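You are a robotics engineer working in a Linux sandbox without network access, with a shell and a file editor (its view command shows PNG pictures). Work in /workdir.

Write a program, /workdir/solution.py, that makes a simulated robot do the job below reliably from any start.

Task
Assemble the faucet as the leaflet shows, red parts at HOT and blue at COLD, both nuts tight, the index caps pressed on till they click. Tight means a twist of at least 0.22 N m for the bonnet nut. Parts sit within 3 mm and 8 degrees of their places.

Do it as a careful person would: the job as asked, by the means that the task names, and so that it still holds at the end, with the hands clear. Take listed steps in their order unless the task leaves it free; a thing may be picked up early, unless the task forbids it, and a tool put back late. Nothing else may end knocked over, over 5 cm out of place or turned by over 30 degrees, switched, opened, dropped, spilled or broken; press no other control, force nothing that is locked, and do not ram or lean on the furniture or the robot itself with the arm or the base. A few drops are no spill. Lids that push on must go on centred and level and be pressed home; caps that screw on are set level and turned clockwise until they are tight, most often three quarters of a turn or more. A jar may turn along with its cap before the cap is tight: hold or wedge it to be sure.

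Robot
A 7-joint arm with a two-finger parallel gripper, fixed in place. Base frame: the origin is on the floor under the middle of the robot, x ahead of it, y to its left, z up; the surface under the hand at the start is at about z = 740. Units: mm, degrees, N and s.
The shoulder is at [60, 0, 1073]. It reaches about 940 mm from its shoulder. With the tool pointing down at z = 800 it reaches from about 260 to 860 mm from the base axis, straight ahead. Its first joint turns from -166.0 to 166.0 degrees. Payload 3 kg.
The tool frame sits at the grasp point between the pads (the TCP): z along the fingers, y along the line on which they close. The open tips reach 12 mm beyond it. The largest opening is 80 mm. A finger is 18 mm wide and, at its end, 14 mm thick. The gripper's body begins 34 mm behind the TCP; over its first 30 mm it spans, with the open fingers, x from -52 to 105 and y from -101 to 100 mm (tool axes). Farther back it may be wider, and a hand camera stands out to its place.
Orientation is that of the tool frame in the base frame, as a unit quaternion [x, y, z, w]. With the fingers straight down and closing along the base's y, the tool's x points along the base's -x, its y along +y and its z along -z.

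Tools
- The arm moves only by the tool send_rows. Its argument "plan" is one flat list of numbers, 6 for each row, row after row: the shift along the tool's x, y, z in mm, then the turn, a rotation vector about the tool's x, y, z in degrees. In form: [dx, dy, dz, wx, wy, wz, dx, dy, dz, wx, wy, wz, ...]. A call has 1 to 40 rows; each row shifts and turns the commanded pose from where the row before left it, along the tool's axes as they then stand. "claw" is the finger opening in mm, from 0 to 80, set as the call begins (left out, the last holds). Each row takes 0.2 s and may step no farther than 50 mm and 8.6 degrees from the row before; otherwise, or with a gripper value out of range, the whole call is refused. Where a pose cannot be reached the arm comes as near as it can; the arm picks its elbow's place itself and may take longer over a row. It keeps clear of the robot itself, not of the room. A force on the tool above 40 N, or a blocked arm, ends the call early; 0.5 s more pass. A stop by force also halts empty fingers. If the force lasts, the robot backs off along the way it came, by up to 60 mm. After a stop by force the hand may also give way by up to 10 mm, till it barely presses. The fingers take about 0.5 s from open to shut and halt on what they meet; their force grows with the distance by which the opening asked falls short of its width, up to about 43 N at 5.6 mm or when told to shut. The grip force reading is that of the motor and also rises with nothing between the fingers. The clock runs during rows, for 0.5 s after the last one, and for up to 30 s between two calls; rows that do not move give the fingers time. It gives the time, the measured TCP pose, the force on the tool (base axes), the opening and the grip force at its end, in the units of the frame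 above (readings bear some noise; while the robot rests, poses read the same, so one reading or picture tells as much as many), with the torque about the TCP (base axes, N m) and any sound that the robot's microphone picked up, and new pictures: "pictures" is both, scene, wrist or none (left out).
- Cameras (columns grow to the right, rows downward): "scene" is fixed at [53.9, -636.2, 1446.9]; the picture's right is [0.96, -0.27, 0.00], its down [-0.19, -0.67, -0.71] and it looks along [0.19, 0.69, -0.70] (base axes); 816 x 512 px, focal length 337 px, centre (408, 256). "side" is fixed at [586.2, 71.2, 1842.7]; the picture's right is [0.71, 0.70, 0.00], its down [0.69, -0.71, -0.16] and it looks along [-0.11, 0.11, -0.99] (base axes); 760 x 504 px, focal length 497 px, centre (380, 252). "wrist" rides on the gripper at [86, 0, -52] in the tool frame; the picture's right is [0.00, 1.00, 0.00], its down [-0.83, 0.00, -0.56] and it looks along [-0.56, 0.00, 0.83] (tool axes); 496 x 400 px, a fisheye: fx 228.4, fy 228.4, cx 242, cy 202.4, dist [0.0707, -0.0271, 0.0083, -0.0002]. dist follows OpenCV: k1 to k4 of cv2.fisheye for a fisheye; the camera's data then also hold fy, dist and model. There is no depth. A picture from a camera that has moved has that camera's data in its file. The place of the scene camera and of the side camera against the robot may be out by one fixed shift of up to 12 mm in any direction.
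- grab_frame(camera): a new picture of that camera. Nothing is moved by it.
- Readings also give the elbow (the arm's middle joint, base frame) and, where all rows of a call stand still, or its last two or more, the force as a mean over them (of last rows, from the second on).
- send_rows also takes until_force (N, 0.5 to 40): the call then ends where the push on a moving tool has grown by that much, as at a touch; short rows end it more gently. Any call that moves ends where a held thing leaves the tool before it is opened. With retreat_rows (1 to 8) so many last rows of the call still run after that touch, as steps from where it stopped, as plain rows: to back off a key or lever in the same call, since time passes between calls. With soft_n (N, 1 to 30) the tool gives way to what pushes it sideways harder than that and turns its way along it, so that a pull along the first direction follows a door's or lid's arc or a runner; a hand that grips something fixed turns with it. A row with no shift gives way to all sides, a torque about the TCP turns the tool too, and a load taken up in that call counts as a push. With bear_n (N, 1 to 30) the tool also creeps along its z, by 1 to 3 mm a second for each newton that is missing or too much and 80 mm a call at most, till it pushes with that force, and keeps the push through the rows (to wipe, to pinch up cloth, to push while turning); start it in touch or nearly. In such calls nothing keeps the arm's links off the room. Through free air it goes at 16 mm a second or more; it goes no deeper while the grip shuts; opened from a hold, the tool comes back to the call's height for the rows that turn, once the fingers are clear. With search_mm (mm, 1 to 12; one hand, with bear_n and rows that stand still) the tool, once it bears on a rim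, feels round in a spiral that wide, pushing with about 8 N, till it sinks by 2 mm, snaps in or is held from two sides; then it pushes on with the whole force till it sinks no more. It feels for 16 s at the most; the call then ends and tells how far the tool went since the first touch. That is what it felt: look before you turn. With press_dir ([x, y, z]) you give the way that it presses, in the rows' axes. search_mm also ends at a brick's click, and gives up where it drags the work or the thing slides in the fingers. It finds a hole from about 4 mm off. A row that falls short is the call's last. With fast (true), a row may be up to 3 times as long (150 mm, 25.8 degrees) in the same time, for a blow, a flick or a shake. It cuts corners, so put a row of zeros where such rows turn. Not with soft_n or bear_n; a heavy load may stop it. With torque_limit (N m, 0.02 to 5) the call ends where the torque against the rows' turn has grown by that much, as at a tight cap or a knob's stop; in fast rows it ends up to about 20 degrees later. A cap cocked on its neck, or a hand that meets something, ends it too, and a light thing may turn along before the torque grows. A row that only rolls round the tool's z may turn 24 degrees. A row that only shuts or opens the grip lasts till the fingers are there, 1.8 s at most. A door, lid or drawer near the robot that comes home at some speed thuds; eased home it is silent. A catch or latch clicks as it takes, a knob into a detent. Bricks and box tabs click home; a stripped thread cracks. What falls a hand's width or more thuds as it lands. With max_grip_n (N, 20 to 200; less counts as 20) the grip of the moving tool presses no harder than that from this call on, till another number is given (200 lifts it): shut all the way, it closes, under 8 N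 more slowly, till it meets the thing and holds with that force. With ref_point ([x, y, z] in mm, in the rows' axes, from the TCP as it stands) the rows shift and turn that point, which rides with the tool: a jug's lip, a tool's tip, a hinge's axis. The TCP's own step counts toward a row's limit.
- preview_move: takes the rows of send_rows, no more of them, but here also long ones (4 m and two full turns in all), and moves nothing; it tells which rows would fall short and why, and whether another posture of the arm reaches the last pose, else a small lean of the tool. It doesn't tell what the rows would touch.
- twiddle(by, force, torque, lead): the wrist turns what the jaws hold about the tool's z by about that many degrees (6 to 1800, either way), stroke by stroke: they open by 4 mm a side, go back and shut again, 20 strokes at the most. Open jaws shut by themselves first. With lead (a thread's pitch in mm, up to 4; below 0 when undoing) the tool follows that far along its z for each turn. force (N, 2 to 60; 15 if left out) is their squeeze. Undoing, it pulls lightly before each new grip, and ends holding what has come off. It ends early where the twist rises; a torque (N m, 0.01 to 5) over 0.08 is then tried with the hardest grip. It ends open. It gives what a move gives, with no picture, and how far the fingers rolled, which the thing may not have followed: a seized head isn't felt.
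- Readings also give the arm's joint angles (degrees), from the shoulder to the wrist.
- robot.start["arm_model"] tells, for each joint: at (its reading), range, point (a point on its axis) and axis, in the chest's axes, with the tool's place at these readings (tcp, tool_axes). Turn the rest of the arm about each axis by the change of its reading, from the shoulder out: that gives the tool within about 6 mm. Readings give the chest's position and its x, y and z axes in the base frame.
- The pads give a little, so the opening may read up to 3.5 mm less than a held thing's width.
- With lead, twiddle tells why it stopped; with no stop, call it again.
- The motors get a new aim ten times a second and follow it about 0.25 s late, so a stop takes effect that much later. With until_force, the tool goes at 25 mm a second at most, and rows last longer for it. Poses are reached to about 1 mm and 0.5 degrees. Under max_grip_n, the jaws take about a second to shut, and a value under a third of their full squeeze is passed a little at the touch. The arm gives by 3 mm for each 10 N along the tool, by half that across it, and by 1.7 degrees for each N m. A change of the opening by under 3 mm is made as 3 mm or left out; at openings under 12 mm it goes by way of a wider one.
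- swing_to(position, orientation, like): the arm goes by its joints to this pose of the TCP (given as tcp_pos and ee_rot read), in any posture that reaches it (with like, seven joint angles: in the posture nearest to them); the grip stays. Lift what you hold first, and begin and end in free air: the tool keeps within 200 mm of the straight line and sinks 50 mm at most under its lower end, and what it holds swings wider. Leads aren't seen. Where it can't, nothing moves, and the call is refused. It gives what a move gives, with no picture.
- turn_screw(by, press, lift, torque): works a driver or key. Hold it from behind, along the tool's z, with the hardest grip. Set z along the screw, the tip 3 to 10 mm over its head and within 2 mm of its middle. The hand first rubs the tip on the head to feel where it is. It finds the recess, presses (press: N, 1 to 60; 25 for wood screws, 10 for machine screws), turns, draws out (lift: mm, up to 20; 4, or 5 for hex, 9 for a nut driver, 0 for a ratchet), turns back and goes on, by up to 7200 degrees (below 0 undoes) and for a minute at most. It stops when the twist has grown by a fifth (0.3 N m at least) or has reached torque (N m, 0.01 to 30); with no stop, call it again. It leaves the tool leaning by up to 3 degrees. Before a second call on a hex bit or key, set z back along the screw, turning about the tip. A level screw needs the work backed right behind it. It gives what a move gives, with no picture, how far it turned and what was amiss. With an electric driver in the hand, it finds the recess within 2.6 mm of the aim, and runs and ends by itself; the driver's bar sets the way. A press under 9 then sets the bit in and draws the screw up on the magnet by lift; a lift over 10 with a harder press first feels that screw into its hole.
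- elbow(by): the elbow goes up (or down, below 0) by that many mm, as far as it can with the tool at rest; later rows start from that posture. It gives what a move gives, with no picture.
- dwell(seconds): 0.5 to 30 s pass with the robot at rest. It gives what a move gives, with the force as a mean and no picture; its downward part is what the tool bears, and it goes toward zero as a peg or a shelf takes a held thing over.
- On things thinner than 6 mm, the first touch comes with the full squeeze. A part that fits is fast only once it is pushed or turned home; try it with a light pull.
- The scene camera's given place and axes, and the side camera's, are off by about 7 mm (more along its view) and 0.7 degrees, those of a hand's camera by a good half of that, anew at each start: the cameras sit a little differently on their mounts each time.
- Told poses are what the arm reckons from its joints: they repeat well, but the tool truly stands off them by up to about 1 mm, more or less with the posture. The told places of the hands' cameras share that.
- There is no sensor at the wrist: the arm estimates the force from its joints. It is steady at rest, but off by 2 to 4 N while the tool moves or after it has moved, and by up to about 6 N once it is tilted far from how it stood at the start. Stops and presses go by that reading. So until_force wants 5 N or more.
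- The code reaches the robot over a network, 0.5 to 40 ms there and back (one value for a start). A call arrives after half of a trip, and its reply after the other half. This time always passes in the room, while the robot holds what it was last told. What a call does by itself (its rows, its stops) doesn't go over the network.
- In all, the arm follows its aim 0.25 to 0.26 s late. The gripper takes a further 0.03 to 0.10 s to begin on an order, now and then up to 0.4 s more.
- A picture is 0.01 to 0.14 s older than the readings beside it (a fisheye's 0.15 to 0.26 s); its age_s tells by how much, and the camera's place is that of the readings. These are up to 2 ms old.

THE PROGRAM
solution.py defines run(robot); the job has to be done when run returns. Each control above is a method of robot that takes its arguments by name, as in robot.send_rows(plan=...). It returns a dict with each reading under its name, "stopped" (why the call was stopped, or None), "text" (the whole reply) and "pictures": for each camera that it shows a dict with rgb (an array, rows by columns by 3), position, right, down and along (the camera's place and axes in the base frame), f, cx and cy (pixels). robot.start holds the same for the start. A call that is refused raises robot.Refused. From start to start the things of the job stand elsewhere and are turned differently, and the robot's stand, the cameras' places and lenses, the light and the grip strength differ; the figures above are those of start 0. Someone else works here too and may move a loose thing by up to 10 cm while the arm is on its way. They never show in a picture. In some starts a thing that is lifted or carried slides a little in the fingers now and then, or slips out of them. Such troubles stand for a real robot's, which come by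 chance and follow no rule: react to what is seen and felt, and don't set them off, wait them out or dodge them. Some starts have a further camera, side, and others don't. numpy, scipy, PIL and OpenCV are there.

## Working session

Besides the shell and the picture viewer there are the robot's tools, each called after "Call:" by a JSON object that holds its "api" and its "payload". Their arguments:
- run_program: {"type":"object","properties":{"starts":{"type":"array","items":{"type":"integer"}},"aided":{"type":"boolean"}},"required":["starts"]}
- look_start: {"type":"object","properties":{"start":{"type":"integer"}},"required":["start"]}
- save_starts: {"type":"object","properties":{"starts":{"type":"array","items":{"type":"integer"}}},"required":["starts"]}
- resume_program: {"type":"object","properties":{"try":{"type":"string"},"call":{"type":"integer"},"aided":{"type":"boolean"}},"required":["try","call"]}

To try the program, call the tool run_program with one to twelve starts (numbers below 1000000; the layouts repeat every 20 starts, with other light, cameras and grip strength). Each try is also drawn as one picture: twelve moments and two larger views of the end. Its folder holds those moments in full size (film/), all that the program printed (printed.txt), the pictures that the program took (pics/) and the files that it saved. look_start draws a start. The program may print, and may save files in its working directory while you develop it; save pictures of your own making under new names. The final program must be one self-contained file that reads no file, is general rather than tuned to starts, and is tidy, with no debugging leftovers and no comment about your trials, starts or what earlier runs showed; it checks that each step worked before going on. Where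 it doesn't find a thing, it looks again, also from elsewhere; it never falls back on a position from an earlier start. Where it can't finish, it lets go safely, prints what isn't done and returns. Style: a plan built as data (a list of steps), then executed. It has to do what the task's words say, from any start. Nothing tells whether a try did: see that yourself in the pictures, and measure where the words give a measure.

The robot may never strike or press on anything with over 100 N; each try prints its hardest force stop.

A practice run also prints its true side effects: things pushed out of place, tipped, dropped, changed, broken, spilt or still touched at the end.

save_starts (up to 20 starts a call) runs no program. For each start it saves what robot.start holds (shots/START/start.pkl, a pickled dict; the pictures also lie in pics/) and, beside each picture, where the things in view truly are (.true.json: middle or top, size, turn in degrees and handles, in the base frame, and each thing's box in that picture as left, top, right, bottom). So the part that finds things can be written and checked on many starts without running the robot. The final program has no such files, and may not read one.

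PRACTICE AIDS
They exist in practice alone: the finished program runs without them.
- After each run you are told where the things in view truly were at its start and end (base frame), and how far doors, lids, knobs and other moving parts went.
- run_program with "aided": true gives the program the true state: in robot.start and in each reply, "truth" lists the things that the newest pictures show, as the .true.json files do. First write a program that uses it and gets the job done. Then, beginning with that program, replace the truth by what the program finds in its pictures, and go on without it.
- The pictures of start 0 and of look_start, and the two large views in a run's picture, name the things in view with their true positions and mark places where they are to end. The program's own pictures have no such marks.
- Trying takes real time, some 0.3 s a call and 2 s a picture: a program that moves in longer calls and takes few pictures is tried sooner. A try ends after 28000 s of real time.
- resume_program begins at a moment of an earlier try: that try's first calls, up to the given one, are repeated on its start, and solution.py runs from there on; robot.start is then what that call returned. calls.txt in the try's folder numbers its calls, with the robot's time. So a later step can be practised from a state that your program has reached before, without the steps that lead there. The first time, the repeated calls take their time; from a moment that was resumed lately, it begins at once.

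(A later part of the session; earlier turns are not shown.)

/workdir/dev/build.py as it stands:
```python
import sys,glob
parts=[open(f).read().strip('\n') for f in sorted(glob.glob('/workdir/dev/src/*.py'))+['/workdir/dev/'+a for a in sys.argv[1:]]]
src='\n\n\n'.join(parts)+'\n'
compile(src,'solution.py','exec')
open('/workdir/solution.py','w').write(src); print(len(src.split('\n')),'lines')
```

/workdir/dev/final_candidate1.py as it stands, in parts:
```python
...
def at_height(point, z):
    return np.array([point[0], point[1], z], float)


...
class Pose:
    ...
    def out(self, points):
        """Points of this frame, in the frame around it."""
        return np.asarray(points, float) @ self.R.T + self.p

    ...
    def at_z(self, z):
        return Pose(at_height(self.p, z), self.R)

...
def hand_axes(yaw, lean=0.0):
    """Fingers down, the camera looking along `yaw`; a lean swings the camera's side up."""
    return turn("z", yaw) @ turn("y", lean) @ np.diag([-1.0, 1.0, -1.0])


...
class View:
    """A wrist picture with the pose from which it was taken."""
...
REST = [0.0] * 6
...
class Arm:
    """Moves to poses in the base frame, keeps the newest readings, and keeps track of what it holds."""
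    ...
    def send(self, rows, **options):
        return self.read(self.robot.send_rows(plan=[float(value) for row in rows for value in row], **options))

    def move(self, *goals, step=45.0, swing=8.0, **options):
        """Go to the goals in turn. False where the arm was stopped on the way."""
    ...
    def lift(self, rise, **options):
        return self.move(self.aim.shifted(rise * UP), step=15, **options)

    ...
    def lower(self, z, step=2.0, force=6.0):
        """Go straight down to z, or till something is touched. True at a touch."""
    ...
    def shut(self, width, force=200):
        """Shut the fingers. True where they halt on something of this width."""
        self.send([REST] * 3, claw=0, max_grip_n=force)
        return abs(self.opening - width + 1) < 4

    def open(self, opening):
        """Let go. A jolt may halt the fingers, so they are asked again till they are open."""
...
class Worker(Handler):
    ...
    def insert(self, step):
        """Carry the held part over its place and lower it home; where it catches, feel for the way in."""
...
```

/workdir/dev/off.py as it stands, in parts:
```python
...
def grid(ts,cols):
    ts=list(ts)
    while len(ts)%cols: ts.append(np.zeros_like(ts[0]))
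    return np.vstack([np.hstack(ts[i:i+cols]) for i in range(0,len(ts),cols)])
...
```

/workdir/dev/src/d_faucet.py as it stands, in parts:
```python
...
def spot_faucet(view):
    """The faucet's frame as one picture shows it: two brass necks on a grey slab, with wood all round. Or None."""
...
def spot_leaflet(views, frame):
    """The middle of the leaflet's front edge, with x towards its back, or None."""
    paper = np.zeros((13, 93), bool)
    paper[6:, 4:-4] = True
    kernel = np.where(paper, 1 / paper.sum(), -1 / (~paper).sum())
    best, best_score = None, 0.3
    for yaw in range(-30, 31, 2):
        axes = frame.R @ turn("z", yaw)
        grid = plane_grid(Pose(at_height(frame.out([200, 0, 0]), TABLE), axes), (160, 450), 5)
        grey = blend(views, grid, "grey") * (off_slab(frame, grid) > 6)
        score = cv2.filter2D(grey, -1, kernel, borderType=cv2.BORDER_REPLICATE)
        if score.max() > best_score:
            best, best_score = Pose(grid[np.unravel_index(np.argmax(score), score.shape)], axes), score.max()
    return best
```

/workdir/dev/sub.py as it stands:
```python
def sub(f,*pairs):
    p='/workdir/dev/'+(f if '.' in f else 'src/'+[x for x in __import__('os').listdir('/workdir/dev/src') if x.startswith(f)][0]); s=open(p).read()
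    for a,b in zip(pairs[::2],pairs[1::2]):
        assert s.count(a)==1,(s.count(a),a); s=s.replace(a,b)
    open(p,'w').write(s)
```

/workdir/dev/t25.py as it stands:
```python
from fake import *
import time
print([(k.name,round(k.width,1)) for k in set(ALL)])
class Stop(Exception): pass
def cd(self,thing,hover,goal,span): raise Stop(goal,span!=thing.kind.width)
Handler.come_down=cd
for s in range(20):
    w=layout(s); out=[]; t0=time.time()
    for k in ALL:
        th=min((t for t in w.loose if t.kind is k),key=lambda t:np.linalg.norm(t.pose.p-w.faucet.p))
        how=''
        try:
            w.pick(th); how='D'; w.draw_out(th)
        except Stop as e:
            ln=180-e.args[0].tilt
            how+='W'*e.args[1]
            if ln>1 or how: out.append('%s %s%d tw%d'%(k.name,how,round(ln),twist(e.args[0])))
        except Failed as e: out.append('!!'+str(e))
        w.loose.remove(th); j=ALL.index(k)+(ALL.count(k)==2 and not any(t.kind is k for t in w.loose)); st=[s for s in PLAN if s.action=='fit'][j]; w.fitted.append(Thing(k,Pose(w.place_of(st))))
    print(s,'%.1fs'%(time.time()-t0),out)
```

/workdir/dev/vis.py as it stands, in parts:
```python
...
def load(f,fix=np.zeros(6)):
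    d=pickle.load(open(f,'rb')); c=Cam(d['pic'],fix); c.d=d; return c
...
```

```bash
cd /workdir/dev; python - <<'E'
from sub import sub
sub('d','''            best, best_score = Pose(grid[np.unravel_index(np.argmax(score), score.shape)], axes), score.max()''',
'''            first_row = grid[np.unravel_index(np.argmax(score), score.shape)]
            best, best_score = Pose(first_row - 3 * axes[:, 0], axes), score.max()''')
E
python - <<'E'
import sys; sys.path.insert(0,'/workdir/dev')
from off import *
print([ (lambda f: f and tuple(f.p[:2].round().astype(int).tolist()))(spot_faucet(View(pickle.load(open(f'/workdir/shots/{s}/start.pkl','rb'))['pictures']['wrist'],80,np.zeros(6)))) for s in range(20)])
E
cat mk.py; grep -n "lift rod" ../runs/047_start243/log.txt | cut -c1-190 | tail -5;  tail -5 ../runs/047_start243/log.txt | cut -c1-150
```

```text
[(581, 192), (581, -112), (380, 509), None, (729, 52), (359, 475), None, (559, 335), None, (347, 480), (582, 144), (639, 92), (523, -387), (486, 479), None, (636, 139), (583, 136), (319, 517), None, (316, 583)]
"python mk.py RUN first_step [last_step]: build that resumes the plan"
from off import *
r=Run(sys.argv[1]); a=int(sys.argv[2]); b=int(sys.argv[3]) if sys.argv[3:] else 99
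L=lambda x:np.asarray(x).tolist()
open('y3.py','w').write(f'''
def run(robot):
    w=Worker(robot,[s.kind for s in PLAN[{a}:] if s.action=="fit"])
    w.faucet=Pose(np.array({L(r.frame.p)}),np.array({L(r.frame.R)})); w.leaflet=Pose(np.array({L(r.leaflet.p)}),np.array({L(r.leaflet.R)}))
    w.mount=np.array({L(r.mount)}); w.wood=np.array({L(r.wood)}); w.hot_side=1
    w.fixtures=np.vstack([faucet_points(w.faucet),leaflet_points(w.leaflet)])
    w.fitted=[Thing(s.kind,Pose(w.place_of(s))) for s in PLAN[:{a}] if s.action=="fit"]
    w.arm.open(w.arm.opening+10); w.survey(0)
    for s in PLAN[{a}:{b}]:
        if not w.carry_out(s): break
''')
os.system('python build.py y3.py log.py')
352:351 595.6 move<travel<look_from<insert<fit [710.3  90.6 890.3] tw 82 ln 3 o 13.2/29 F [-3.   2.4  0. ] Tz -0.01 q3 -2 held lift rod off [ 1.1  0.5 -0.2] tilt 3/3 
353:352 596.3 look<look_from<insert<fit [709.6  90.4 889.6] tw 82 ln 3 o 13.2/29 F [-2.   2.1  0.4] Tz 0.03 q3 -2 held lift rod off [1.8 0.7 0.1] tilt 3/3 
354:353 597.1 move<insert<fit [710.   90.5 884.1] tw 82 ln 3 o 13.2/29 F [-1.7  1.2  1.4] Tz 0.19 q3 -2 held lift rod off [ 1.9  1.1 -0.4] tilt 3/3 
355:354 599.1 move<lower<insert<fit [710.   90.7 875.9] tw 82 ln 3 o 13.2/29 F [-1.8  1.8  2.4] Tz 0.20 q3 -2 held lift rod off [1.1 1.1 0.4] tilt 3/3 stopped in row 8: touch
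356:355 605.4 move<lower<insert<fit [710.2  89.9 849. ] tw 82 ln 3 o 13.1/29 F [-1.3  2.6  5.4] Tz 0.20 q3 -2 held lift rod off [0.1 1.  0.4] tilt 1/1 
357 608.0 move<let_go<fit [710.1  89.7 884.5] tw 82 ln 3 o 25.1/0 F [-1.2  1.2  0.7] Tz 0.25 q3 -2  
358 608.8 look<sits<fit [710.3  89.7 884.6] tw 82 ln 3 o 25.1/0 F [-0.9  1.4  0.9] Tz 0.29 q3 -2  
359 610.2 move<travel<look_from<sits<fit [714.2 176.7 880.6] tw 73 ln 0 o 25.1/0 F [-1.9  1.4  1.3] Tz 0.19 q3 1  
360 610.9 look<look_from<sits<fit [713.9 176.2 879.7] tw 73 ln 0 o 25.1/0 F [-2.2  1.5  1.2] Tz 0.18 q3 1  
361 612.5 move<travel<withdraw [ 561.3  134.7 1019.3] tw 73 ln 0 o 25.1/0 F [-2.6  2.2 -0.7] Tz 0.15 q3 2  
```

```bash
cd /workdir/dev; cat > y5.py <<'E'
def run(robot):
    arm=Arm(robot); rng=np.random.default_rng(1); hole=np.array([709.3,90,849.]); out={}
    def rod():
        r=arm.send([REST],pictures='wrist'); t=[t for t in r['truth'] if t['name']=='lift rod']; return t[0]
    for k in range(30):
        v='ABC'[k%3]
        arm.open(25); t=rod(); head=hole+at_height((np.array(t['centre'])-hole)*2.2,0)
        P=Pose(head,hand_axes(90)); arm.move(P); arm.shut(13.8); arm.lift(8)
        Q=Pose(hole+[*rng.normal(0,.6,2),0],P.R); arm.move(Q.at_z(857))
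        arm.lower(847)
        if v=='B': arm.lift(3)
        if v=='C':
            arm.open(25); arm.lift(2); arm.shut(13.8,20)
        h=rod()['tilt']; arm.open(25); out.setdefault(v,[]).append('%d>%d'%(h,rod()['tilt']))
    for v in out: print(v,*out[v])
E
python build.py y5.py
```

```text
1504 lines
```

Call:
{"api": "resume_program", "payload": {"try": "047_start243", "call": 356, "aided": true}}

```text
start 243: the program ran to its end; ended at 938 s after 340 calls; force stops 0; side effects: none; picture: runs/052_start243/film.png
truly, at the start (base frame, mm): red valve cartridge middle [720.0, 337.0, 772.0], turned 168.0 degrees; chrome collar middle [532.0, 441.0, 753.0], turned -144.0 degrees; acrylic knob middle [567.0, 45.0, 757.0], turned 9.0 degrees; blue valve cartridge middle [587.0, 318.0, 772.0], turned 22.0 degrees; chrome collar middle [660.0, 247.0, 753.0], turned 159.0 degrees; acrylic knob middle [550.0, -264.0, 757.0], turned -22.0 degrees; lift rod middle [626.0, -132.0, 790.0], turned -81.0 degrees; bonnet nut middle [746.0, 452.0, 750.0], turned 30.0 degrees; red index cap middle [557.0, -176.0, 747.0], turned -73.0 degrees; bonnet nut middle [902.0, 251.0, 750.0], turned -91.0 degrees; blue index cap middle [744.0, -143.0, 747.0], turned 80.0 degrees
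truly, at the end (base frame, mm): red valve cartridge middle [690.0, 141.0, 819.0], turned 148.0 degrees; chrome collar middle [690.0, 39.0, 800.0], turned 175.0 degrees; acrylic knob middle [691.0, 141.0, 832.0], turned 79.0 degrees; blue valve cartridge middle [690.0, 39.0, 819.0], turned -8.0 degrees; chrome collar middle [690.0, 140.0, 800.0], turned 148.0 degrees; acrylic knob middle [691.0, 39.0, 832.0], turned 18.0 degrees; lift rod middle [709.0, 92.0, 810.0], turned -56.0 degrees; bonnet nut middle [690.0, 39.0, 805.0], turned -13.0 degrees; red index cap middle [691.0, 142.0, 853.0], turned -43.0 degrees; bonnet nut middle [690.0, 141.0, 805.0], turned 176.0 degrees; blue index cap middle [690.0, 39.0, 853.0], turned 110.0 degrees; leaflet middle [904.0, -10.0, 873.0], turned -93.0 degrees; rod block middle [625.0, -131.0, 755.0], turned -81.0 degrees
A 1>4 1>0 1>4 1>4 1>0 1>1 0>0 0>4 1>1 1>4
B 1>0 0>0 1>4 1>0 0>4 1>3 0>4 1>0 1>4 1>4
C 0>2 1>4 4>4 0>0 4>4 2>4 2>3 1>3 3>4 4>4
```

```bash
cd /workdir/dev; python build.py; cp ../solution.py final_candidate2.py; rm -rf src_v6; cp -r src src_v6; diff final_candidate1.py final_candidate2.py | grep '^>' | cut -c1-130; awk 'length>120' ../solution.py | wc -l; python t25.py > t25_after3.txt 2>&1; diff <(cut -d' ' -f1,3- t25_after.txt) <(cut -d' ' -f1,3- t25_after3.txt) | tail -n +5
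```

```text
1487 lines
> def off_slab(frame, points):
>     """How far the points lie outside the slab's outline."""
>     return np.max(np.abs(frame.into(points)[..., :2]) - SLAB_HALF, -1)
> 
> 
>         points = plane_grid(frame, (84, 150), 6)
>         margin = off_slab(frame, points)
>         grey = blend(views, grid, "grey") * (off_slab(frame, grid) > 6)
>         score = cv2.filter2D(grey, -1, kernel, borderType=cv2.BORDER_REPLICATE)
>             first_row = grid[np.unravel_index(np.argmax(score), score.shape)]
>             best, best_score = Pose(first_row - 3 * axes[:, 0], axes), score.max()
>         free = off_slab(self.faucet, grid) > 0
>             view = off_slab(self.faucet, thing.hub) > 0 and self.look_at(thing)
>             lodged = off_slab(self.faucet, hub) < kind.extent + 15 and identify_askew(views, kind, hub)
>             if off_slab(self.faucet, guess.hub) < kind.extent and not (thing and thing.upright):
>         fallen = not thing.upright or off_slab(self.faucet, thing.hub) < 0
0
```

Call:
{"api": "run_program", "payload": {"starts": [295,296,297,298,299,300,301,307,312,313,323,327]}}

```text
start 295: the program ran to its end; ended at 507 s after 308 calls; force stops 0; side effects: none; picture: runs/053_start295/film.png
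truly, at the start (base frame, mm): red valve cartridge middle [478.0, 258.0, 772.0], turned -128.0 degrees; chrome collar middle [615.0, 363.0, 753.0], turned 162.0 degrees; acrylic knob middle [517.0, 50.0, 757.0], turned -75.0 degrees; blue valve cartridge middle [721.0, 135.0, 772.0], turned -16.0 degrees; chrome collar middle [455.0, 493.0, 753.0], turned -90.0 degrees; acrylic knob middle [625.0, -288.0, 757.0], turned 32.0 degrees; lift rod middle [625.0, -111.0, 790.0], turned -55.0 degrees; bonnet nut middle [499.0, 343.0, 750.0], turned -1.0 degrees; red index cap middle [503.0, -180.0, 747.0], turned -18.0 degrees; bonnet nut middle [538.0, 241.0, 750.0], turned 81.0 degrees; blue index cap middle [428.0, 134.0, 747.0], turned 113.0 degrees
truly, at the end (base frame, mm): red valve cartridge middle [640.0, 191.0, 819.0], turned -149.0 degrees; chrome collar middle [641.0, 191.0, 800.0], turned 152.0 degrees; acrylic knob middle [641.0, 192.0, 832.0], turned -55.0 degrees; blue valve cartridge middle [640.0, 89.0, 819.0], turned 54.0 degrees; chrome collar middle [639.0, 90.0, 800.0], turned -129.0 degrees; acrylic knob middle [641.0, 89.0, 832.0], turned 92.0 degrees; lift rod middle [661.0, 139.0, 810.0], turned -35.0 degrees; bonnet nut middle [640.0, 89.0, 805.0], turned -54.0 degrees; red index cap middle [640.0, 191.0, 852.0], turned 22.0 degrees; bonnet nut middle [640.0, 191.0, 805.0], turned 165.0 degrees; blue index cap middle [640.0, 89.0, 853.0], turned 122.0 degrees; leaflet middle [900.0, 114.0, 873.0], turned -81.0 degrees; rod block middle [624.0, -111.0, 755.0], turned -55.0 degrees

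start 296: the program ran to its end; ended at 530 s after 324 calls; force stops 0; side effects: none; picture: runs/053_start296/film.png
truly, at the start (base frame, mm): red valve cartridge middle [513.0, 492.0, 772.0], turned -7.0 degrees; chrome collar middle [422.0, 471.0, 753.0], turned -82.0 degrees; acrylic knob middle [504.0, 227.0, 757.0], turned 169.0 degrees; blue valve cartridge middle [688.0, 174.0, 772.0], turned 1.0 degrees; chrome collar middle [462.0, 98.0, 753.0], turned 75.0 degrees; acrylic knob middle [687.0, 89.0, 757.0], turned -152.0 degrees; lift rod middle [585.0, -171.0, 790.0], turned -113.0 degrees; bonnet nut middle [647.0, 420.0, 750.0], turned -11.0 degrees; red index cap middle [420.0, 8.0, 747.0], turned -50.0 degrees; bonnet nut middle [575.0, 382.0, 750.0], turned 24.0 degrees; blue index cap middle [577.0, -97.0, 747.0], turned 170.0 degrees
truly, at the end (base frame, mm): red valve cartridge middle [591.0, 191.0, 819.0], turned -37.0 degrees; chrome collar middle [590.0, 89.0, 800.0], turned -132.0 degrees; acrylic knob middle [590.0, 89.0, 832.0], turned 98.0 degrees; blue valve cartridge middle [590.0, 89.0, 819.0], turned -19.0 degrees; chrome collar middle [591.0, 192.0, 800.0], turned -26.0 degrees; acrylic knob middle [590.0, 191.0, 832.0], turned 148.0 degrees; lift rod middle [608.0, 140.0, 810.0], turned -83.0 degrees; bonnet nut middle [590.0, 89.0, 805.0], turned -53.0 degrees; red index cap middle [591.0, 191.0, 852.0], turned -31.0 degrees; bonnet nut middle [590.0, 191.0, 805.0], turned -17.0 degrees; blue index cap middle [590.0, 89.0, 853.0], turned -170.0 degrees; leaflet middle [849.0, 205.0, 873.0], turned -87.0 degrees

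start 297: the program ran to its end; ended at 544 s after 334 calls; force stops 0; side effects: none; picture: runs/053_start297/film.png
truly, at the start (base frame, mm): red valve cartridge middle [97.0, 818.0, 772.0], turned 100.0 degrees; chrome collar middle [122.0, 443.0, 753.0], turned -138.0 degrees; acrylic knob middle [340.0, 641.0, 757.0], turned 141.0 degrees; blue valve cartridge middle [452.0, 425.0, 772.0], turned -141.0 degrees; chrome collar middle [191.0, 405.0, 753.0], turned -58.0 degrees; acrylic knob middle [573.0, 333.0, 757.0], turned -89.0 degrees; lift rod middle [455.0, 318.0, 790.0], turned -40.0 degrees; bonnet nut middle [224.0, 809.0, 750.0], turned -86.0 degrees; red index cap middle [390.0, 196.0, 747.0], turned -145.0 degrees; bonnet nut middle [193.0, 712.0, 750.0], turned -179.0 degrees; blue index cap middle [307.0, 368.0, 747.0], turned 13.0 degrees; rod block middle [453.0, 317.0, 755.0], turned -40.0 degrees; leaflet middle [543.0, 688.0, 873.0], turned -35.0 degrees
truly, at the end (base frame, mm): red valve cartridge middle [282.0, 552.0, 819.0], turned 88.0 degrees; chrome collar middle [355.0, 479.0, 800.0], turned -169.0 degrees; acrylic knob middle [282.0, 552.0, 832.0], turned -99.0 degrees; blue valve cartridge middle [354.0, 480.0, 819.0], turned -131.0 degrees; chrome collar middle [282.0, 553.0, 800.0], turned -78.0 degrees; acrylic knob middle [355.0, 480.0, 832.0], turned -78.0 degrees; lift rod middle [332.0, 532.0, 810.0], turned -20.0 degrees; bonnet nut middle [354.0, 480.0, 805.0], turned 175.0 degrees; red index cap middle [282.0, 552.0, 852.0], turned -116.0 degrees; blue index cap middle [354.0, 480.0, 852.0], turned 21.0 degrees; rod block middle [454.0, 318.0, 755.0], turned -40.0 degrees; leaflet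 middle [543.0, 688.0, 873.0], turned -35.0 degrees

start 298: the program ran to its end; ended at 619 s after 377 calls; force stops 0; side effects: none; picture: runs/053_start298/film.png
truly, at the start (base frame, mm): red valve cartridge middle [817.0, 230.0, 772.0], turned 85.0 degrees; chrome collar middle [550.0, 281.0, 753.0], turned 73.0 degrees; acrylic knob middle [571.0, 159.0, 757.0], turned 160.0 degrees; blue valve cartridge middle [808.0, 460.0, 772.0], turned 30.0 degrees; chrome collar middle [823.0, 333.0, 753.0], turned -115.0 degrees; acrylic knob middle [609.0, -109.0, 757.0], turned -101.0 degrees; lift rod middle [697.0, -248.0, 790.0], turned -93.0 degrees; bonnet nut middle [698.0, 468.0, 750.0], turned 149.0 degrees; red index cap middle [537.0, -149.0, 747.0], turned 175.0 degrees; bonnet nut middle [615.0, 239.0, 750.0], turned -174.0 degrees; blue index cap middle [614.0, -47.0, 747.0], turned -28.0 degrees
truly, at the end (base frame, mm): red valve cartridge middle [740.0, 141.0, 819.0], turned 75.0 degrees; chrome collar middle [741.0, 38.0, 800.0], turned 43.0 degrees; acrylic knob middle [741.0, 141.0, 832.0], turned 167.0 degrees; blue valve cartridge middle [741.0, 39.0, 819.0], turned 40.0 degrees; chrome collar middle [741.0, 142.0, 800.0], turned -98.0 degrees; acrylic knob middle [741.0, 39.0, 832.0], turned -70.0 degrees; lift rod middle [760.0, 92.0, 810.0], turned -61.0 degrees; bonnet nut middle [740.0, 39.0, 805.0], turned 90.0 degrees; red index cap middle [740.0, 141.0, 852.0], turned -158.0 degrees; bonnet nut middle [740.0, 141.0, 805.0], turned 156.0 degrees; blue index cap middle [741.0, 39.0, 852.0], turned -18.0 degrees
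fit the knob at HOT: the knob slipped out of the fingers
fit the red cap at HOT: the red cap does not go into its place

start 299: the program ran to its end; ended at 578 s after 346 calls; force stops 0; side effects: none; picture: runs/053_start299/film.png
truly, at the start (base frame, mm): red valve cartridge middle [337.0, 734.0, 772.0], turned 107.0 degrees; chrome collar middle [98.0, 760.0, 753.0], turned 62.0 degrees; acrylic knob middle [329.0, 342.0, 757.0], turned 78.0 degrees; blue valve cartridge middle [166.0, 634.0, 772.0], turned -55.0 degrees; chrome collar middle [25.0, 685.0, 753.0], turned -39.0 degrees; acrylic knob middle [233.0, 454.0, 757.0], turned 24.0 degrees; lift rod middle [453.0, 397.0, 790.0], turned -63.0 degrees; bonnet nut middle [-6.0, 755.0, 750.0], turned -27.0 degrees; red index cap middle [415.0, 249.0, 747.0], turned 79.0 degrees; bonnet nut middle [210.0, 769.0, 750.0], turned -24.0 degrees; blue index cap middle [430.0, 461.0, 747.0], turned -75.0 degrees; rod block middle [451.0, 397.0, 755.0], turned -63.0 degrees
truly, at the end (base frame, mm): red valve cartridge middle [282.0, 623.0, 819.0], turned 106.0 degrees; chrome collar middle [281.0, 624.0, 800.0], turned 55.0 degrees; acrylic knob middle [355.0, 551.0, 832.0], turned 105.0 degrees; blue valve cartridge middle [354.0, 551.0, 819.0], turned -75.0 degrees; chrome collar middle [355.0, 552.0, 800.0], turned -69.0 degrees; acrylic knob middle [282.0, 624.0, 832.0], turned -47.0 degrees; lift rod middle [331.0, 603.0, 810.0], turned -61.0 degrees; bonnet nut middle [354.0, 551.0, 805.0], turned -77.0 degrees; red index cap middle [282.0, 623.0, 852.0], turned 109.0 degrees; bonnet nut middle [282.0, 623.0, 805.0], turned -52.0 degrees; blue index cap middle [354.0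, 551.0, 853.0], turned -67.0 degrees; rod block middle [453.0, 397.0, 755.0], turned -63.0 degrees
fit the collar at HOT: the collar is no longer where it was
fit the lift rod at centre: the lift rod slid in the fingers

start 300: the program ran to its end; ended at 560 s after 334 calls; force stops 0; side effects: none; picture: runs/053_start300/film.png
truly, at the start (base frame, mm): red valve cartridge middle [692.0, 267.0, 772.0], turned -142.0 degrees; chrome collar middle [480.0, 618.0, 753.0], turned -80.0 degrees; acrylic knob middle [661.0, -74.0, 757.0], turned -87.0 degrees; blue valve cartridge middle [466.0, 174.0, 772.0], turned -56.0 degrees; chrome collar middle [460.0, 418.0, 753.0], turned 21.0 degrees; acrylic knob middle [579.0, -104.0, 757.0], turned 176.0 degrees; lift rod middle [490.0, -150.0, 790.0], turned -113.0 degrees; bonnet nut middle [690.0, 557.0, 750.0], turned -34.0 degrees; red index cap middle [516.0, 32.0, 747.0], turned 158.0 degrees; bonnet nut middle [592.0, 425.0, 750.0], turned -142.0 degrees; blue index cap middle [463.0, 51.0, 747.0], turned 157.0 degrees
truly, at the end (base frame, mm): red valve cartridge middle [590.0, 241.0, 819.0], turned -159.0 degrees; chrome collar middle [591.0, 140.0, 800.0], turned -120.0 degrees; acrylic knob middle [590.0, 241.0, 832.0], turned -57.0 degrees; blue valve cartridge middle [590.0, 139.0, 819.0], turned -16.0 degrees; chrome collar middle [590.0, 241.0, 800.0], turned 1.0 degrees; acrylic knob middle [591.0, 139.0, 832.0], turned -154.0 degrees; lift rod middle [609.0, 190.0, 810.0], turned -61.0 degrees; bonnet nut middle [590.0, 139.0, 805.0], turned -61.0 degrees; red index cap middle [590.0, 241.0, 853.0], turned 178.0 degrees; bonnet nut middle [590.0, 241.0, 805.0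], turned -168.0 degrees; blue index cap middle [590.0, 139.0, 852.0], turned 167.0 degrees; leaflet middle [857.0, 108.0, 873.0], turned -86.0 degrees

start 301: the program ran to its end; ended at 659 s after 383 calls; force stops 0; side effects: none; picture: runs/053_start301/film.png
truly, at the start (base frame, mm): red valve cartridge middle [662.0, 214.0, 772.0], turned 154.0 degrees; chrome collar middle [675.0, 132.0, 753.0], turned -161.0 degrees; acrylic knob middle [586.0, -390.0, 757.0], turned -171.0 degrees; blue valve cartridge middle [657.0, 254.0, 772.0], turned 70.0 degrees; chrome collar middle [463.0, 288.0, 753.0], turned 22.0 degrees; acrylic knob middle [649.0, -553.0, 757.0], turned -87.0 degrees; lift rod middle [487.0, -437.0, 790.0], turned -117.0 degrees; bonnet nut middle [567.0, 201.0, 750.0], turned -161.0 degrees; red index cap middle [463.0, -243.0, 747.0], turned -110.0 degrees; bonnet nut middle [406.0, 55.0, 750.0], turned 32.0 degrees; blue index cap middle [383.0, -375.0, 747.0], turned 45.0 degrees; rod block middle [486.0, -435.0, 755.0], turned -117.0 degrees
truly, at the end (base frame, mm): red valve cartridge middle [590.0, -58.0, 819.0], turned 123.0 degrees; chrome collar middle [590.0, -59.0, 800.0], turned -175.0 degrees; acrylic knob middle [590.0, -58.0, 832.0], turned -141.0 degrees; blue valve cartridge middle [590.0, -161.0, 819.0], turned 30.0 degrees; chrome collar middle [590.0, -160.0, 800.0], turned -20.0 degrees; acrylic knob middle [590.0, -161.0, 832.0], turned -68.0 degrees; lift rod middle [611.0, -108.0, 810.0], turned -37.0 degrees; bonnet nut middle [590.0, -161.0, 805.0], turned 147.0 degrees; red index cap middle [590.0, -59.0, 853.0], turned -86.0 degrees; bonnet nut middle [590.0, -59.0, 805.0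], turned 1.0 degrees; blue index cap middle [590.0, -161.0, 853.0], turned 75.0 degrees; leaflet middle [771.0, -189.0, 873.0], turned -103.0 degrees; rod block middle [486.0, -436.0, 755.0], turned -117.0 degrees
fit the collar at COLD: the collar slipped out of the fingers
fit the knob at HOT: the knob is no longer where it was
fit the knob at COLD: the knob slipped out of the fingers

start 307: the program ran to its end; ended at 537 s after 330 calls; force stops 0; side effects: none; picture: runs/053_start307/film.png
truly, at the start (base frame, mm): red valve cartridge middle [542.0, 660.0, 772.0], turned -96.0 degrees; chrome collar middle [297.0, 434.0, 753.0], turned -173.0 degrees; acrylic knob middle [512.0, 175.0, 757.0], turned -11.0 degrees; blue valve cartridge middle [403.0, 333.0, 772.0], turned -17.0 degrees; chrome collar middle [427.0, 413.0, 753.0], turned 166.0 degrees; acrylic knob middle [664.0, 204.0, 757.0], turned -163.0 degrees; lift rod middle [714.0, -28.0, 790.0], turned -28.0 degrees; bonnet nut middle [420.0, 506.0, 750.0], turned -147.0 degrees; red index cap middle [695.0, 96.0, 747.0], turned 97.0 degrees; bonnet nut middle [520.0, 576.0, 750.0], turned -143.0 degrees; blue index cap middle [604.0, 104.0, 747.0], turned -4.0 degrees
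truly, at the end (base frame, mm): red valve cartridge middle [530.0, 376.0, 819.0], turned -156.0 degrees; chrome collar middle [602.0, 302.0, 800.0], turned 156.0 degrees; acrylic knob middle [602.0, 303.0, 832.0], turned -20.0 degrees; blue valve cartridge middle [602.0, 303.0, 819.0], turned -28.0 degrees; chrome collar middle [530.0, 376.0, 800.0], turned 157.0 degrees; acrylic knob middle [531.0, 376.0, 832.0], turned -153.0 degrees; lift rod middle [577.0, 354.0, 810.0], turned 24.0 degrees; bonnet nut middle [530.0, 375.0, 805.0], turned -175.0 degrees; red index cap middle [530.0, 376.0, 853.0], turned 127.0 degrees; bonnet nut middle [602.0, 303.0, 805.0], turned -71.0 degrees; blue index cap middle [602.0, 303.0, 852.0], turned 16.0 degrees; leaflet middle [775.0, 411.0, 873.0], turned -39.0 degrees

start 312: the program ran to its end; ended at 567 s after 342 calls; force stops 0; side effects: none; picture: runs/053_start312/film.png
truly, at the start (base frame, mm): red valve cartridge middle [545.0, -91.0, 772.0], turned 56.0 degrees; chrome collar middle [625.0, -104.0, 753.0], turned -93.0 degrees; acrylic knob middle [175.0, -535.0, 757.0], turned -124.0 degrees; blue valve cartridge middle [502.0, -505.0, 772.0], turned -30.0 degrees; chrome collar middle [492.0, -293.0, 753.0], turned -85.0 degrees; acrylic knob middle [356.0, -683.0, 757.0], turned 160.0 degrees; lift rod middle [314.0, -539.0, 790.0], turned -146.0 degrees; bonnet nut middle [705.0, -153.0, 750.0], turned 142.0 degrees; red index cap middle [236.0, -435.0, 747.0], turned -168.0 degrees; bonnet nut middle [781.0, -176.0, 750.0], turned -167.0 degrees; blue index cap middle [339.0, -452.0, 747.0], turned 176.0 degrees; rod block middle [313.0, -537.0, 755.0], turned -146.0 degrees
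truly, at the end (base frame, mm): red valve cartridge middle [553.0, -353.0, 819.0], turned 25.0 degrees; chrome collar middle [481.0, -426.0, 800.0], turned -133.0 degrees; acrylic knob middle [480.0, -425.0, 832.0], turned -94.0 degrees; blue valve cartridge middle [481.0, -425.0, 819.0], turned -30.0 degrees; chrome collar middle [553.0, -354.0, 800.0], turned -108.0 degrees; acrylic knob middle [553.0, -354.0, 832.0], turned -160.0 degrees; lift rod middle [529.0, -402.0, 811.0], turned -95.0 degrees; bonnet nut middle [552.0, -353.0, 805.0], turned 101.0 degrees; red index cap middle [553.0, -353.0, 852.0], turned -137.0 degrees; bonnet nut middle [480.0, -425.0, 805.0], turned 133.0 degrees; blue index cap middle [481.0, -425.0, 853.0], turned -173.0 degrees; leaflet middle [760.0, -532.0, 873.0], turned -127.0 degrees; rod block middle [313.0, -538.0, 755.0], turned -146.0 degrees
fit the bonnet nut at COLD: the bonnet nut is no longer where it was

start 313: the program ran to its end; ended at 558 s after 338 calls; force stops 0; side effects: none; picture: runs/053_start313/film.png
truly, at the start (base frame, mm): red valve cartridge middle [274.0, 611.0, 772.0], turned -92.0 degrees; chrome collar middle [367.0, 456.0, 753.0], turned -4.0 degrees; acrylic knob middle [635.0, 321.0, 757.0], turned 171.0 degrees; blue valve cartridge middle [495.0, 590.0, 772.0], turned -98.0 degrees; chrome collar middle [471.0, 387.0, 753.0], turned 24.0 degrees; acrylic knob middle [780.0, 338.0, 757.0], turned -149.0 degrees; lift rod middle [758.0, 245.0, 790.0], turned -76.0 degrees; bonnet nut middle [250.0, 502.0, 750.0], turned -88.0 degrees; red index cap middle [569.0, 171.0, 747.0], turned -168.0 degrees; bonnet nut middle [478.0, 660.0, 750.0], turned 65.0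 degrees; blue index cap middle [544.0, 315.0, 747.0], turned 59.0 degrees
truly, at the end (base frame, mm): red valve cartridge middle [458.0, 517.0, 819.0], turned -112.0 degrees; chrome collar middle [532.0, 444.0, 800.0], turned 86.0 degrees; acrylic knob middle [459.0, 517.0, 832.0], turned -169.0 degrees; blue valve cartridge middle [531.0, 445.0, 819.0], turned -109.0 degrees; chrome collar middle [460.0, 518.0, 800.0], turned 36.0 degrees; acrylic knob middle [532.0, 445.0, 832.0], turned -130.0 degrees; lift rod middle [508.0, 495.0, 810.0], turned -44.0 degrees; bonnet nut middle [531.0, 445.0, 805.0], turned -127.0 degrees; red index cap middle [458.0, 517.0, 852.0], turned -138.0 degrees; bonnet nut middle [459.0, 517.0, 805.0], turned 66.0 degrees; blue index cap middle [531.0, 445.0, 852.0], turned 69.0 degrees

start 323: the program ran to its end; ended at 161 s after 95 calls; force stops 0; side effects: none; picture: runs/053_start323/film.png
truly, at the start (base frame, mm): red valve cartridge middle [720.0, 337.0, 772.0], turned 168.0 degrees; chrome collar middle [532.0, 441.0, 753.0], turned -144.0 degrees; acrylic knob middle [567.0, 46.0, 757.0], turned 9.0 degrees; blue valve cartridge middle [587.0, 318.0, 772.0], turned 22.0 degrees; chrome collar middle [660.0, 247.0, 753.0], turned 159.0 degrees; acrylic knob middle [550.0, -264.0, 757.0], turned -22.0 degrees; lift rod middle [626.0, -132.0, 790.0], turned -81.0 degrees; bonnet nut middle [746.0, 452.0, 750.0], turned 30.0 degrees; red index cap middle [557.0, -176.0, 747.0], turned -73.0 degrees; bonnet nut middle [901.0, 252.0, 750.0], turned -91.0 degrees; blue index cap middle [744.0, -143.0, 747.0], turned 80.0 degrees
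truly, at the end (base frame, mm): red valve cartridge middle [690.0, 142.0, 819.0], turned 148.0 degrees; chrome collar middle [532.0, 441.0, 753.0], turned -144.0 degrees; acrylic knob middle [567.0, 46.0, 757.0], turned 9.0 degrees; blue valve cartridge middle [690.0, 39.0, 819.0], turned -7.0 degrees; chrome collar middle [660.0, 247.0, 753.0], turned 159.0 degrees; acrylic knob middle [550.0, -264.0, 757.0], turned -22.0 degrees; lift rod middle [626.0, -132.0, 790.0], turned -81.0 degrees; bonnet nut middle [746.0, 452.0, 750.0], turned 30.0 degrees; red index cap middle [557.0, -176.0, 747.0], turned -73.0 degrees; bonnet nut middle [904.0, 241.0, 750.0], turned -100.0 degrees; blue index cap middle [744.0, -143.0, 747.0], turned 80.0 degrees; rod block middle [624.0, -131.0, 755.0], turned -81.0 degrees; leaflet middle [902.0, -8.0, 873.0], turned -93.0 degrees
fit the bonnet nut at HOT: the bonnet nut is no longer where it was
fit the bonnet nut at HOT: there is no room to grip the bonnet nut
fit the bonnet nut at HOT: there is no room to grip the bonnet nut
fit the bonnet nut at HOT: there is no room to grip the bonnet nut
fit the bonnet nut at HOT: there is no room to grip the bonnet nut
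fit the bonnet nut at HOT: there is no room to grip the bonnet nut
fit the bonnet nut at HOT: there is no room to grip the bonnet nut
fit the bonnet nut at HOT: there is no room to grip the bonnet nut
fit the bonnet nut at HOT: there is no room to grip the bonnet nut
fit the bonnet nut at HOT: there is no room to grip the bonnet nut
fit the bonnet nut at HOT: there is no room to grip the bonnet nut
fit the bonnet nut at HOT: there is no room to grip the bonnet nut
Not done: fit the bonnet nut at HOT; tighten the bonnet nut at HOT; fit the bonnet nut at COLD; tighten the bonnet nut at COLD; fit the collar at HOT; fit the collar at COLD; fit the knob at HOT; fit the knob at COLD; fit the red cap at HOT; press the red cap at HOT; fit the blue cap at COLD; press the blue cap at COLD; fit the lift rod at centre

start 327: the program ran to its end; ended at 570 s after 340 calls; force stops 0; side effects: none; picture: runs/053_start327/film.png
truly, at the start (base frame, mm): red valve cartridge middle [542.0, 660.0, 772.0], turned -96.0 degrees; chrome collar middle [297.0, 434.0, 753.0], turned -173.0 degrees; acrylic knob middle [512.0, 175.0, 757.0], turned -11.0 degrees; blue valve cartridge middle [403.0, 333.0, 772.0], turned -17.0 degrees; chrome collar middle [427.0, 413.0, 753.0], turned 166.0 degrees; acrylic knob middle [664.0, 204.0, 757.0], turned -163.0 degrees; lift rod middle [714.0, -28.0, 790.0], turned -28.0 degrees; bonnet nut middle [420.0, 506.0, 750.0], turned -147.0 degrees; red index cap middle [695.0, 96.0, 747.0], turned 97.0 degrees; bonnet nut middle [520.0, 576.0, 750.0], turned -143.0 degrees; blue index cap middle [604.0, 104.0, 747.0], turned -4.0 degrees
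truly, at the end (base frame, mm): red valve cartridge middle [530.0, 375.0, 819.0], turned -157.0 degrees; chrome collar middle [601.0, 303.0, 800.0], turned 156.0 degrees; acrylic knob middle [602.0, 304.0, 832.0], turned -21.0 degrees; blue valve cartridge middle [602.0, 304.0, 819.0], turned -37.0 degrees; chrome collar middle [530.0, 375.0, 800.0], turned 157.0 degrees; acrylic knob middle [530.0, 376.0, 832.0], turned -153.0 degrees; lift rod middle [580.0, 353.0, 810.0], turned 42.0 degrees; bonnet nut middle [530.0, 375.0, 805.0], turned -177.0 degrees; red index cap middle [530.0, 375.0, 852.0], turned 120.0 degrees; bonnet nut middle [602.0, 303.0, 805.0], turned -75.0 degrees; blue index cap middle [602.0, 304.0, 853.0], turned 16.0 degrees; leaflet middle [775.0, 411.0, 873.0], turned -39.0 degrees
fit the red cap at HOT: the red cap is no longer where it was
```

```bash
cd /workdir; cmp solution.py dev/final_candidate2.py && echo same; wc -l solution.py; ls dev/src; ls runs | tail -15
```

```text
same
1486 solution.py
a_head.py
b_view.py
c_shapes.py
d_faucet.py
e_scene.py
f_arm.py
g_bench.py
h_work.py
i_job.py
051_start294
051_start303
052_start243
053_start295
053_start296
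053_start297
053_start298
053_start299
053_start300
053_start301
053_start307
053_start312
053_start313
053_start323
053_start327
```

```bash
cd /workdir; cat dev/src/h_work.py
```

```text
# ---------------------------------------------------------------- handling the parts

@dataclass
class Grip:
    """How a thing is taken: where along its axis, and at which opening."""
    level: float
    span: float

    def pose(self, thing, yaw, lean):
        """The hand's pose for taking the resting thing so."""
        axes = hand_axes(yaw, lean)
        pose = Pose(thing.pose.out([0, 0, self.level]) - 6 * axes[:, 2], axes)
        tips = pose.out([[-9, 0, 12], [9, 0, 12]])[:, 2].min()
        return pose.shifted(max(thing.points()[:, 2].min() + (2.5 if thing.lying else 5) - tips, 0) * UP)


def standing_grips(thing):
    """Grips on a standing thing, each with a group of poses to take it from; the best first."""
    kind = thing.kind
    grip = Grip(kind.grip - 6 if thing.upright else kind.hub, kind.width)
    groups = [[grip.pose(thing, yaw, lean) for yaw, lean in product(YAWS, {slant, -slant})]
              for slant in ((0, 15, 25, 35, 45) if thing.upright else (45, 35, 25, 0))]
    for group in groups:
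        yield grip, group
    for group in groups[:3] if kind.wall and thing.upright else ():
        aside = (kind.width - kind.wall) / 2
        poses = [pose.shifted(side * aside * pose.R[:, 1]) for pose in group for side in (-1, 1)]
        yield Grip(grip.level, kind.wall), poses


def lying_grips(thing):
    """Likewise the grips that can stand a thing up from its side."""
    kind, along = thing.kind, bearing(thing.pose.R[:, 2])
    grip = Grip(max(kind.hub, kind.grip - 10), kind.width)
    for lean in (45, 35, -25, 20, -10, 0):
        yield grip, [grip.pose(thing, along + (180 if lean < 0 else 0), lean)]


def skew(thing, yaw):
    """The angle by which the pads of a hand at this yaw are out of line with the thing's axis."""
    return np.degrees(np.arcsin(min(abs(heading(yaw + 90) @ thing.pose.R[:, 2]), 1)))


def rough_grips(thing):
    """Grips that can at least move a fallen thing: across its axis or by its ends, at last with the very fingertips."""
    kind = thing.kind
    grips = [(Grip(level, 2 * kind.radius_at(level)), 0) for level in (kind.hub, kind.height - 6, kind.height / 2)]
    grips += [(Grip(kind.height / 2, kind.height), 90)] * (kind.height + PLAY < 80)
    allowances = (0, 6), (0, 20), (kind.radius / 4, 20), (kind.radius / 2, 20)
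    for (short, slack), (grip, angle) in product(allowances, grips):
        yaws = [yaw for yaw in YAWS if abs(skew(thing, yaw) - angle) < slack]
        yield grip, [grip.pose(thing, yaw, lean).moved(np.array([aside, 0, -short, 0, 0, 0]))
                     for yaw, lean, aside in product(yaws, range(-45, 46, 15), (0, -4, 4) if short else (0,))]


def rising(pose, top=CROSSING_HEIGHT):
    """Poses from this one straight up to where the hand crosses the table, and at least to the height `top`."""
    return [pose.at_z(z) for z in np.linspace(pose.p[2], max(top, CROSSING_HEIGHT), 12)]


class Handler(Bench):
    """Takes loose parts up and sets them down."""

    picked_at = None  # the hand's pose when it took the part that it holds

    def come_down(self, thing, hover, goal, span):
        """Bring the open hand over the thing, see that it is still there, and go down to the goal's height."""
        arm, kind = self.arm, thing.kind
        view = self.look_from(hover, claw=span + PLAY)
        if self.in_sight(view.camera.p, thing) and align([view], kind, thing.pose, sideways(3))[1] < 0.05:
            raise Failed(f"the {kind.name} is no longer where it was")
        if arm.lower(goal.p[2], step=4) and arm.lower(goal.p[2]):
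            self.barred.append(goal)
            arm.move(arm.aim.at_z(hover.p[2]))
            raise Failed(f"the hand met something on its way down to the {kind.name}")

    def has_slid(self, view):
        """Whether the view shows the held thing shifted in the fingers; its new pose is then noted."""
        hold = slid(view, self.arm.held.kind, self.arm.hold)
        self.arm.hold = hold or self.arm.hold
        return bool(hold)

    def pick(self, thing):
        """Grip the thing and lift it clear. False where the hand has no room for that."""
        arm, top = self.arm, thing.points()[:, 2].max() + 32
        fallen = not thing.upright or off_slab(self.faucet, thing.hub) < 0
        grips = lying_grips(thing) if thing.lying else standing_grips(thing)
        for grip, poses in chain(grips, rough_grips(thing) if fallen else ()):
            way = self.roomiest((rising(pose, top) for pose in poses), grip.span + PLAY, thing, 2 if fallen else 4)
            if way:
                self.come_down(thing, way[0].at_z(top), way[0], grip.span)
                self.picked_at = way[0]
                arm.take(thing, grip.level, grip.span)
                arm.lift(45)
                if thing.upright and self.has_slid(self.look()):
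                    arm.lower(way[0].p[2])
                    self.let_go(top + 30)
                    raise Failed(f"the {thing.kind.name} slid in the fingers and was put back")
                return True
        return False

    def draw_out(self, thing):
        """Reach in low, take a hemmed-in thing with the fingertips, and slide it into the open."""
        grip, _ = next(standing_grips(thing) if thing.upright else rough_grips(thing))
        arm, span, heights = self.arm, grip.span, thing.points()[:, 2]

        def ways(short, pull):
            for yaw, lean in product(range(0, 360, 3), (-30, 35, 42, 48)):
                out = np.sign(lean) * heading(yaw)
                inner = grip.pose(thing, yaw, lean).shifted(short * out)
                if skew(thing, yaw) < 20 and self.faucet.into(thing.hub + pull * out)[0] > FRONT_LIMIT:
                    way = [inner.shifted(back * out) for back in range(0, pull + 1, 10)]
                    yield way[:-1] + rising(way[-1])

        reaches = ((0, 4), (span / 7, 4), (span / 3.6, 4), (span / 3.6, -8))
        way = first(self.roomiest(ways(short, pull), span + PLAY, thing, least)
                    for (short, least), pull in product(reaches, (80, 40)))
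        if way is None:
            raise Failed(f"there is no room to grip the {thing.kind.name}")
        inner, outer = way[0], way[-1].at_z(way[0].p[2])
        hover = outer.at_z(heights.max() + 45)
        self.come_down(thing, hover, outer, span)
        try:
            if not (arm.move(inner, step=4, until_force=6) or arm.move(inner, step=2, until_force=6)):
                self.barred.append(inner)
                raise Failed(f"the hand met something on its way in to the {thing.kind.name}")
            arm.take(thing, grip.level, span)
            arm.move(inner.shifted(1.5 * UP), outer.shifted(1.5 * UP), step=6)
            arm.lower(outer.p[2] - (heights.min() - TABLE) - 1)
        finally:
            arm.open(span + PLAY)
            arm.move(outer, hover, step=15)

    def let_go(self, top):
        """Open the fingers and rise to the height `top`."""
        self.arm.open(self.arm.span + PLAY)
        self.arm.move(self.arm.aim.at_z(top), step=20)

    def free_spots(self):
        """Spots on the table in the middle of the arm's reach, the roomy and near ones first."""
        middle = Pose(at_height(self.faucet.out([-50, 0, 0]), TABLE), self.faucet.R)
        spots = plane_grid(middle, (140, 420), 20).reshape(-1, 3)
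        gaps = cKDTree(self.obstacles()[:, :2]).query(spots[:, :2])[0] - self.arm.held.kind.radius
        away, stretch = np.linalg.norm(spots - self.arm.pose.p, axis=1), np.abs(distance(spots, SHOULDER) - 520)
        order = np.argsort(away + 6 * np.maximum(stretch, 60) - 8 * np.minimum(gaps, 80))
        return spots[order][gaps[order] > 10][:40:4]

    def set_down(self):
        """Put the held thing on a free spot: upright if the hand can lean that far, else flat.

        If flat, then with room for the grip that stands it up. Where no spot is free, it goes back where it was.
        """
        arm, kind, opening = self.arm, self.arm.held.kind, self.arm.span + PLAY

        def resting(yaw, lean):
            """The hand's pose that has the thing's hub over the origin and its lowest point on that level."""
            load = Thing(kind, Pose(np.zeros(3), hand_axes(yaw, lean)) @ arm.hold)
            return Pose(-at_height(load.hub, load.points()[:, 2].min()), hand_axes(yaw, lean))

        def miss(lean):
            tilt = (resting(0, lean) @ arm.hold).tilt
            stands = kind is not ROD and tilt < 0.7 * np.degrees(np.arctan2(kind.radius, kind.height / 2))
            return (tilt if stands else 90 + abs(tilt - 90)) + 0.01 * abs(lean)

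        def ways(lean, regrip, spot):
            for yaw in YAWS:
                pose = resting(yaw, lean).shifted(spot)
                _, next_poses = next(lying_grips(Thing(kind, pose @ arm.hold)))
                yield rising(pose) + (next_poses if regrip and miss(lean) >= 90 else [])

        leans = [lean for lean in range(-60, 61, 5) if headroom(resting(0, lean).shifted(TABLE * UP), opening) > 3]
        choices = product(sorted(leans, key=miss), (True, False), self.free_spots())
        way = first(self.roomiest(ways(*choice), opening) for choice in choices)
        goal = way[0] if way else self.picked_at
        self.travel(goal.shifted(30 * UP))
        arm.lower(goal.p[2] - 6)
        self.let_go(CROSSING_HEIGHT)

    def fetch(self, kind):
        """Have a part of this kind upright in the upright hand; the rod may be held at a slant."""
        for _ in range(5):
            thing = self.find(kind)
            if not self.pick(thing):
                self.draw_out(thing)
            elif self.arm.span == kind.width and self.arm.hold.tilt > (125 if kind is ROD else 176):
                return
            else:
                self.set_down()
        raise Failed(f"the {kind.name} cannot be gripped straight")
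```

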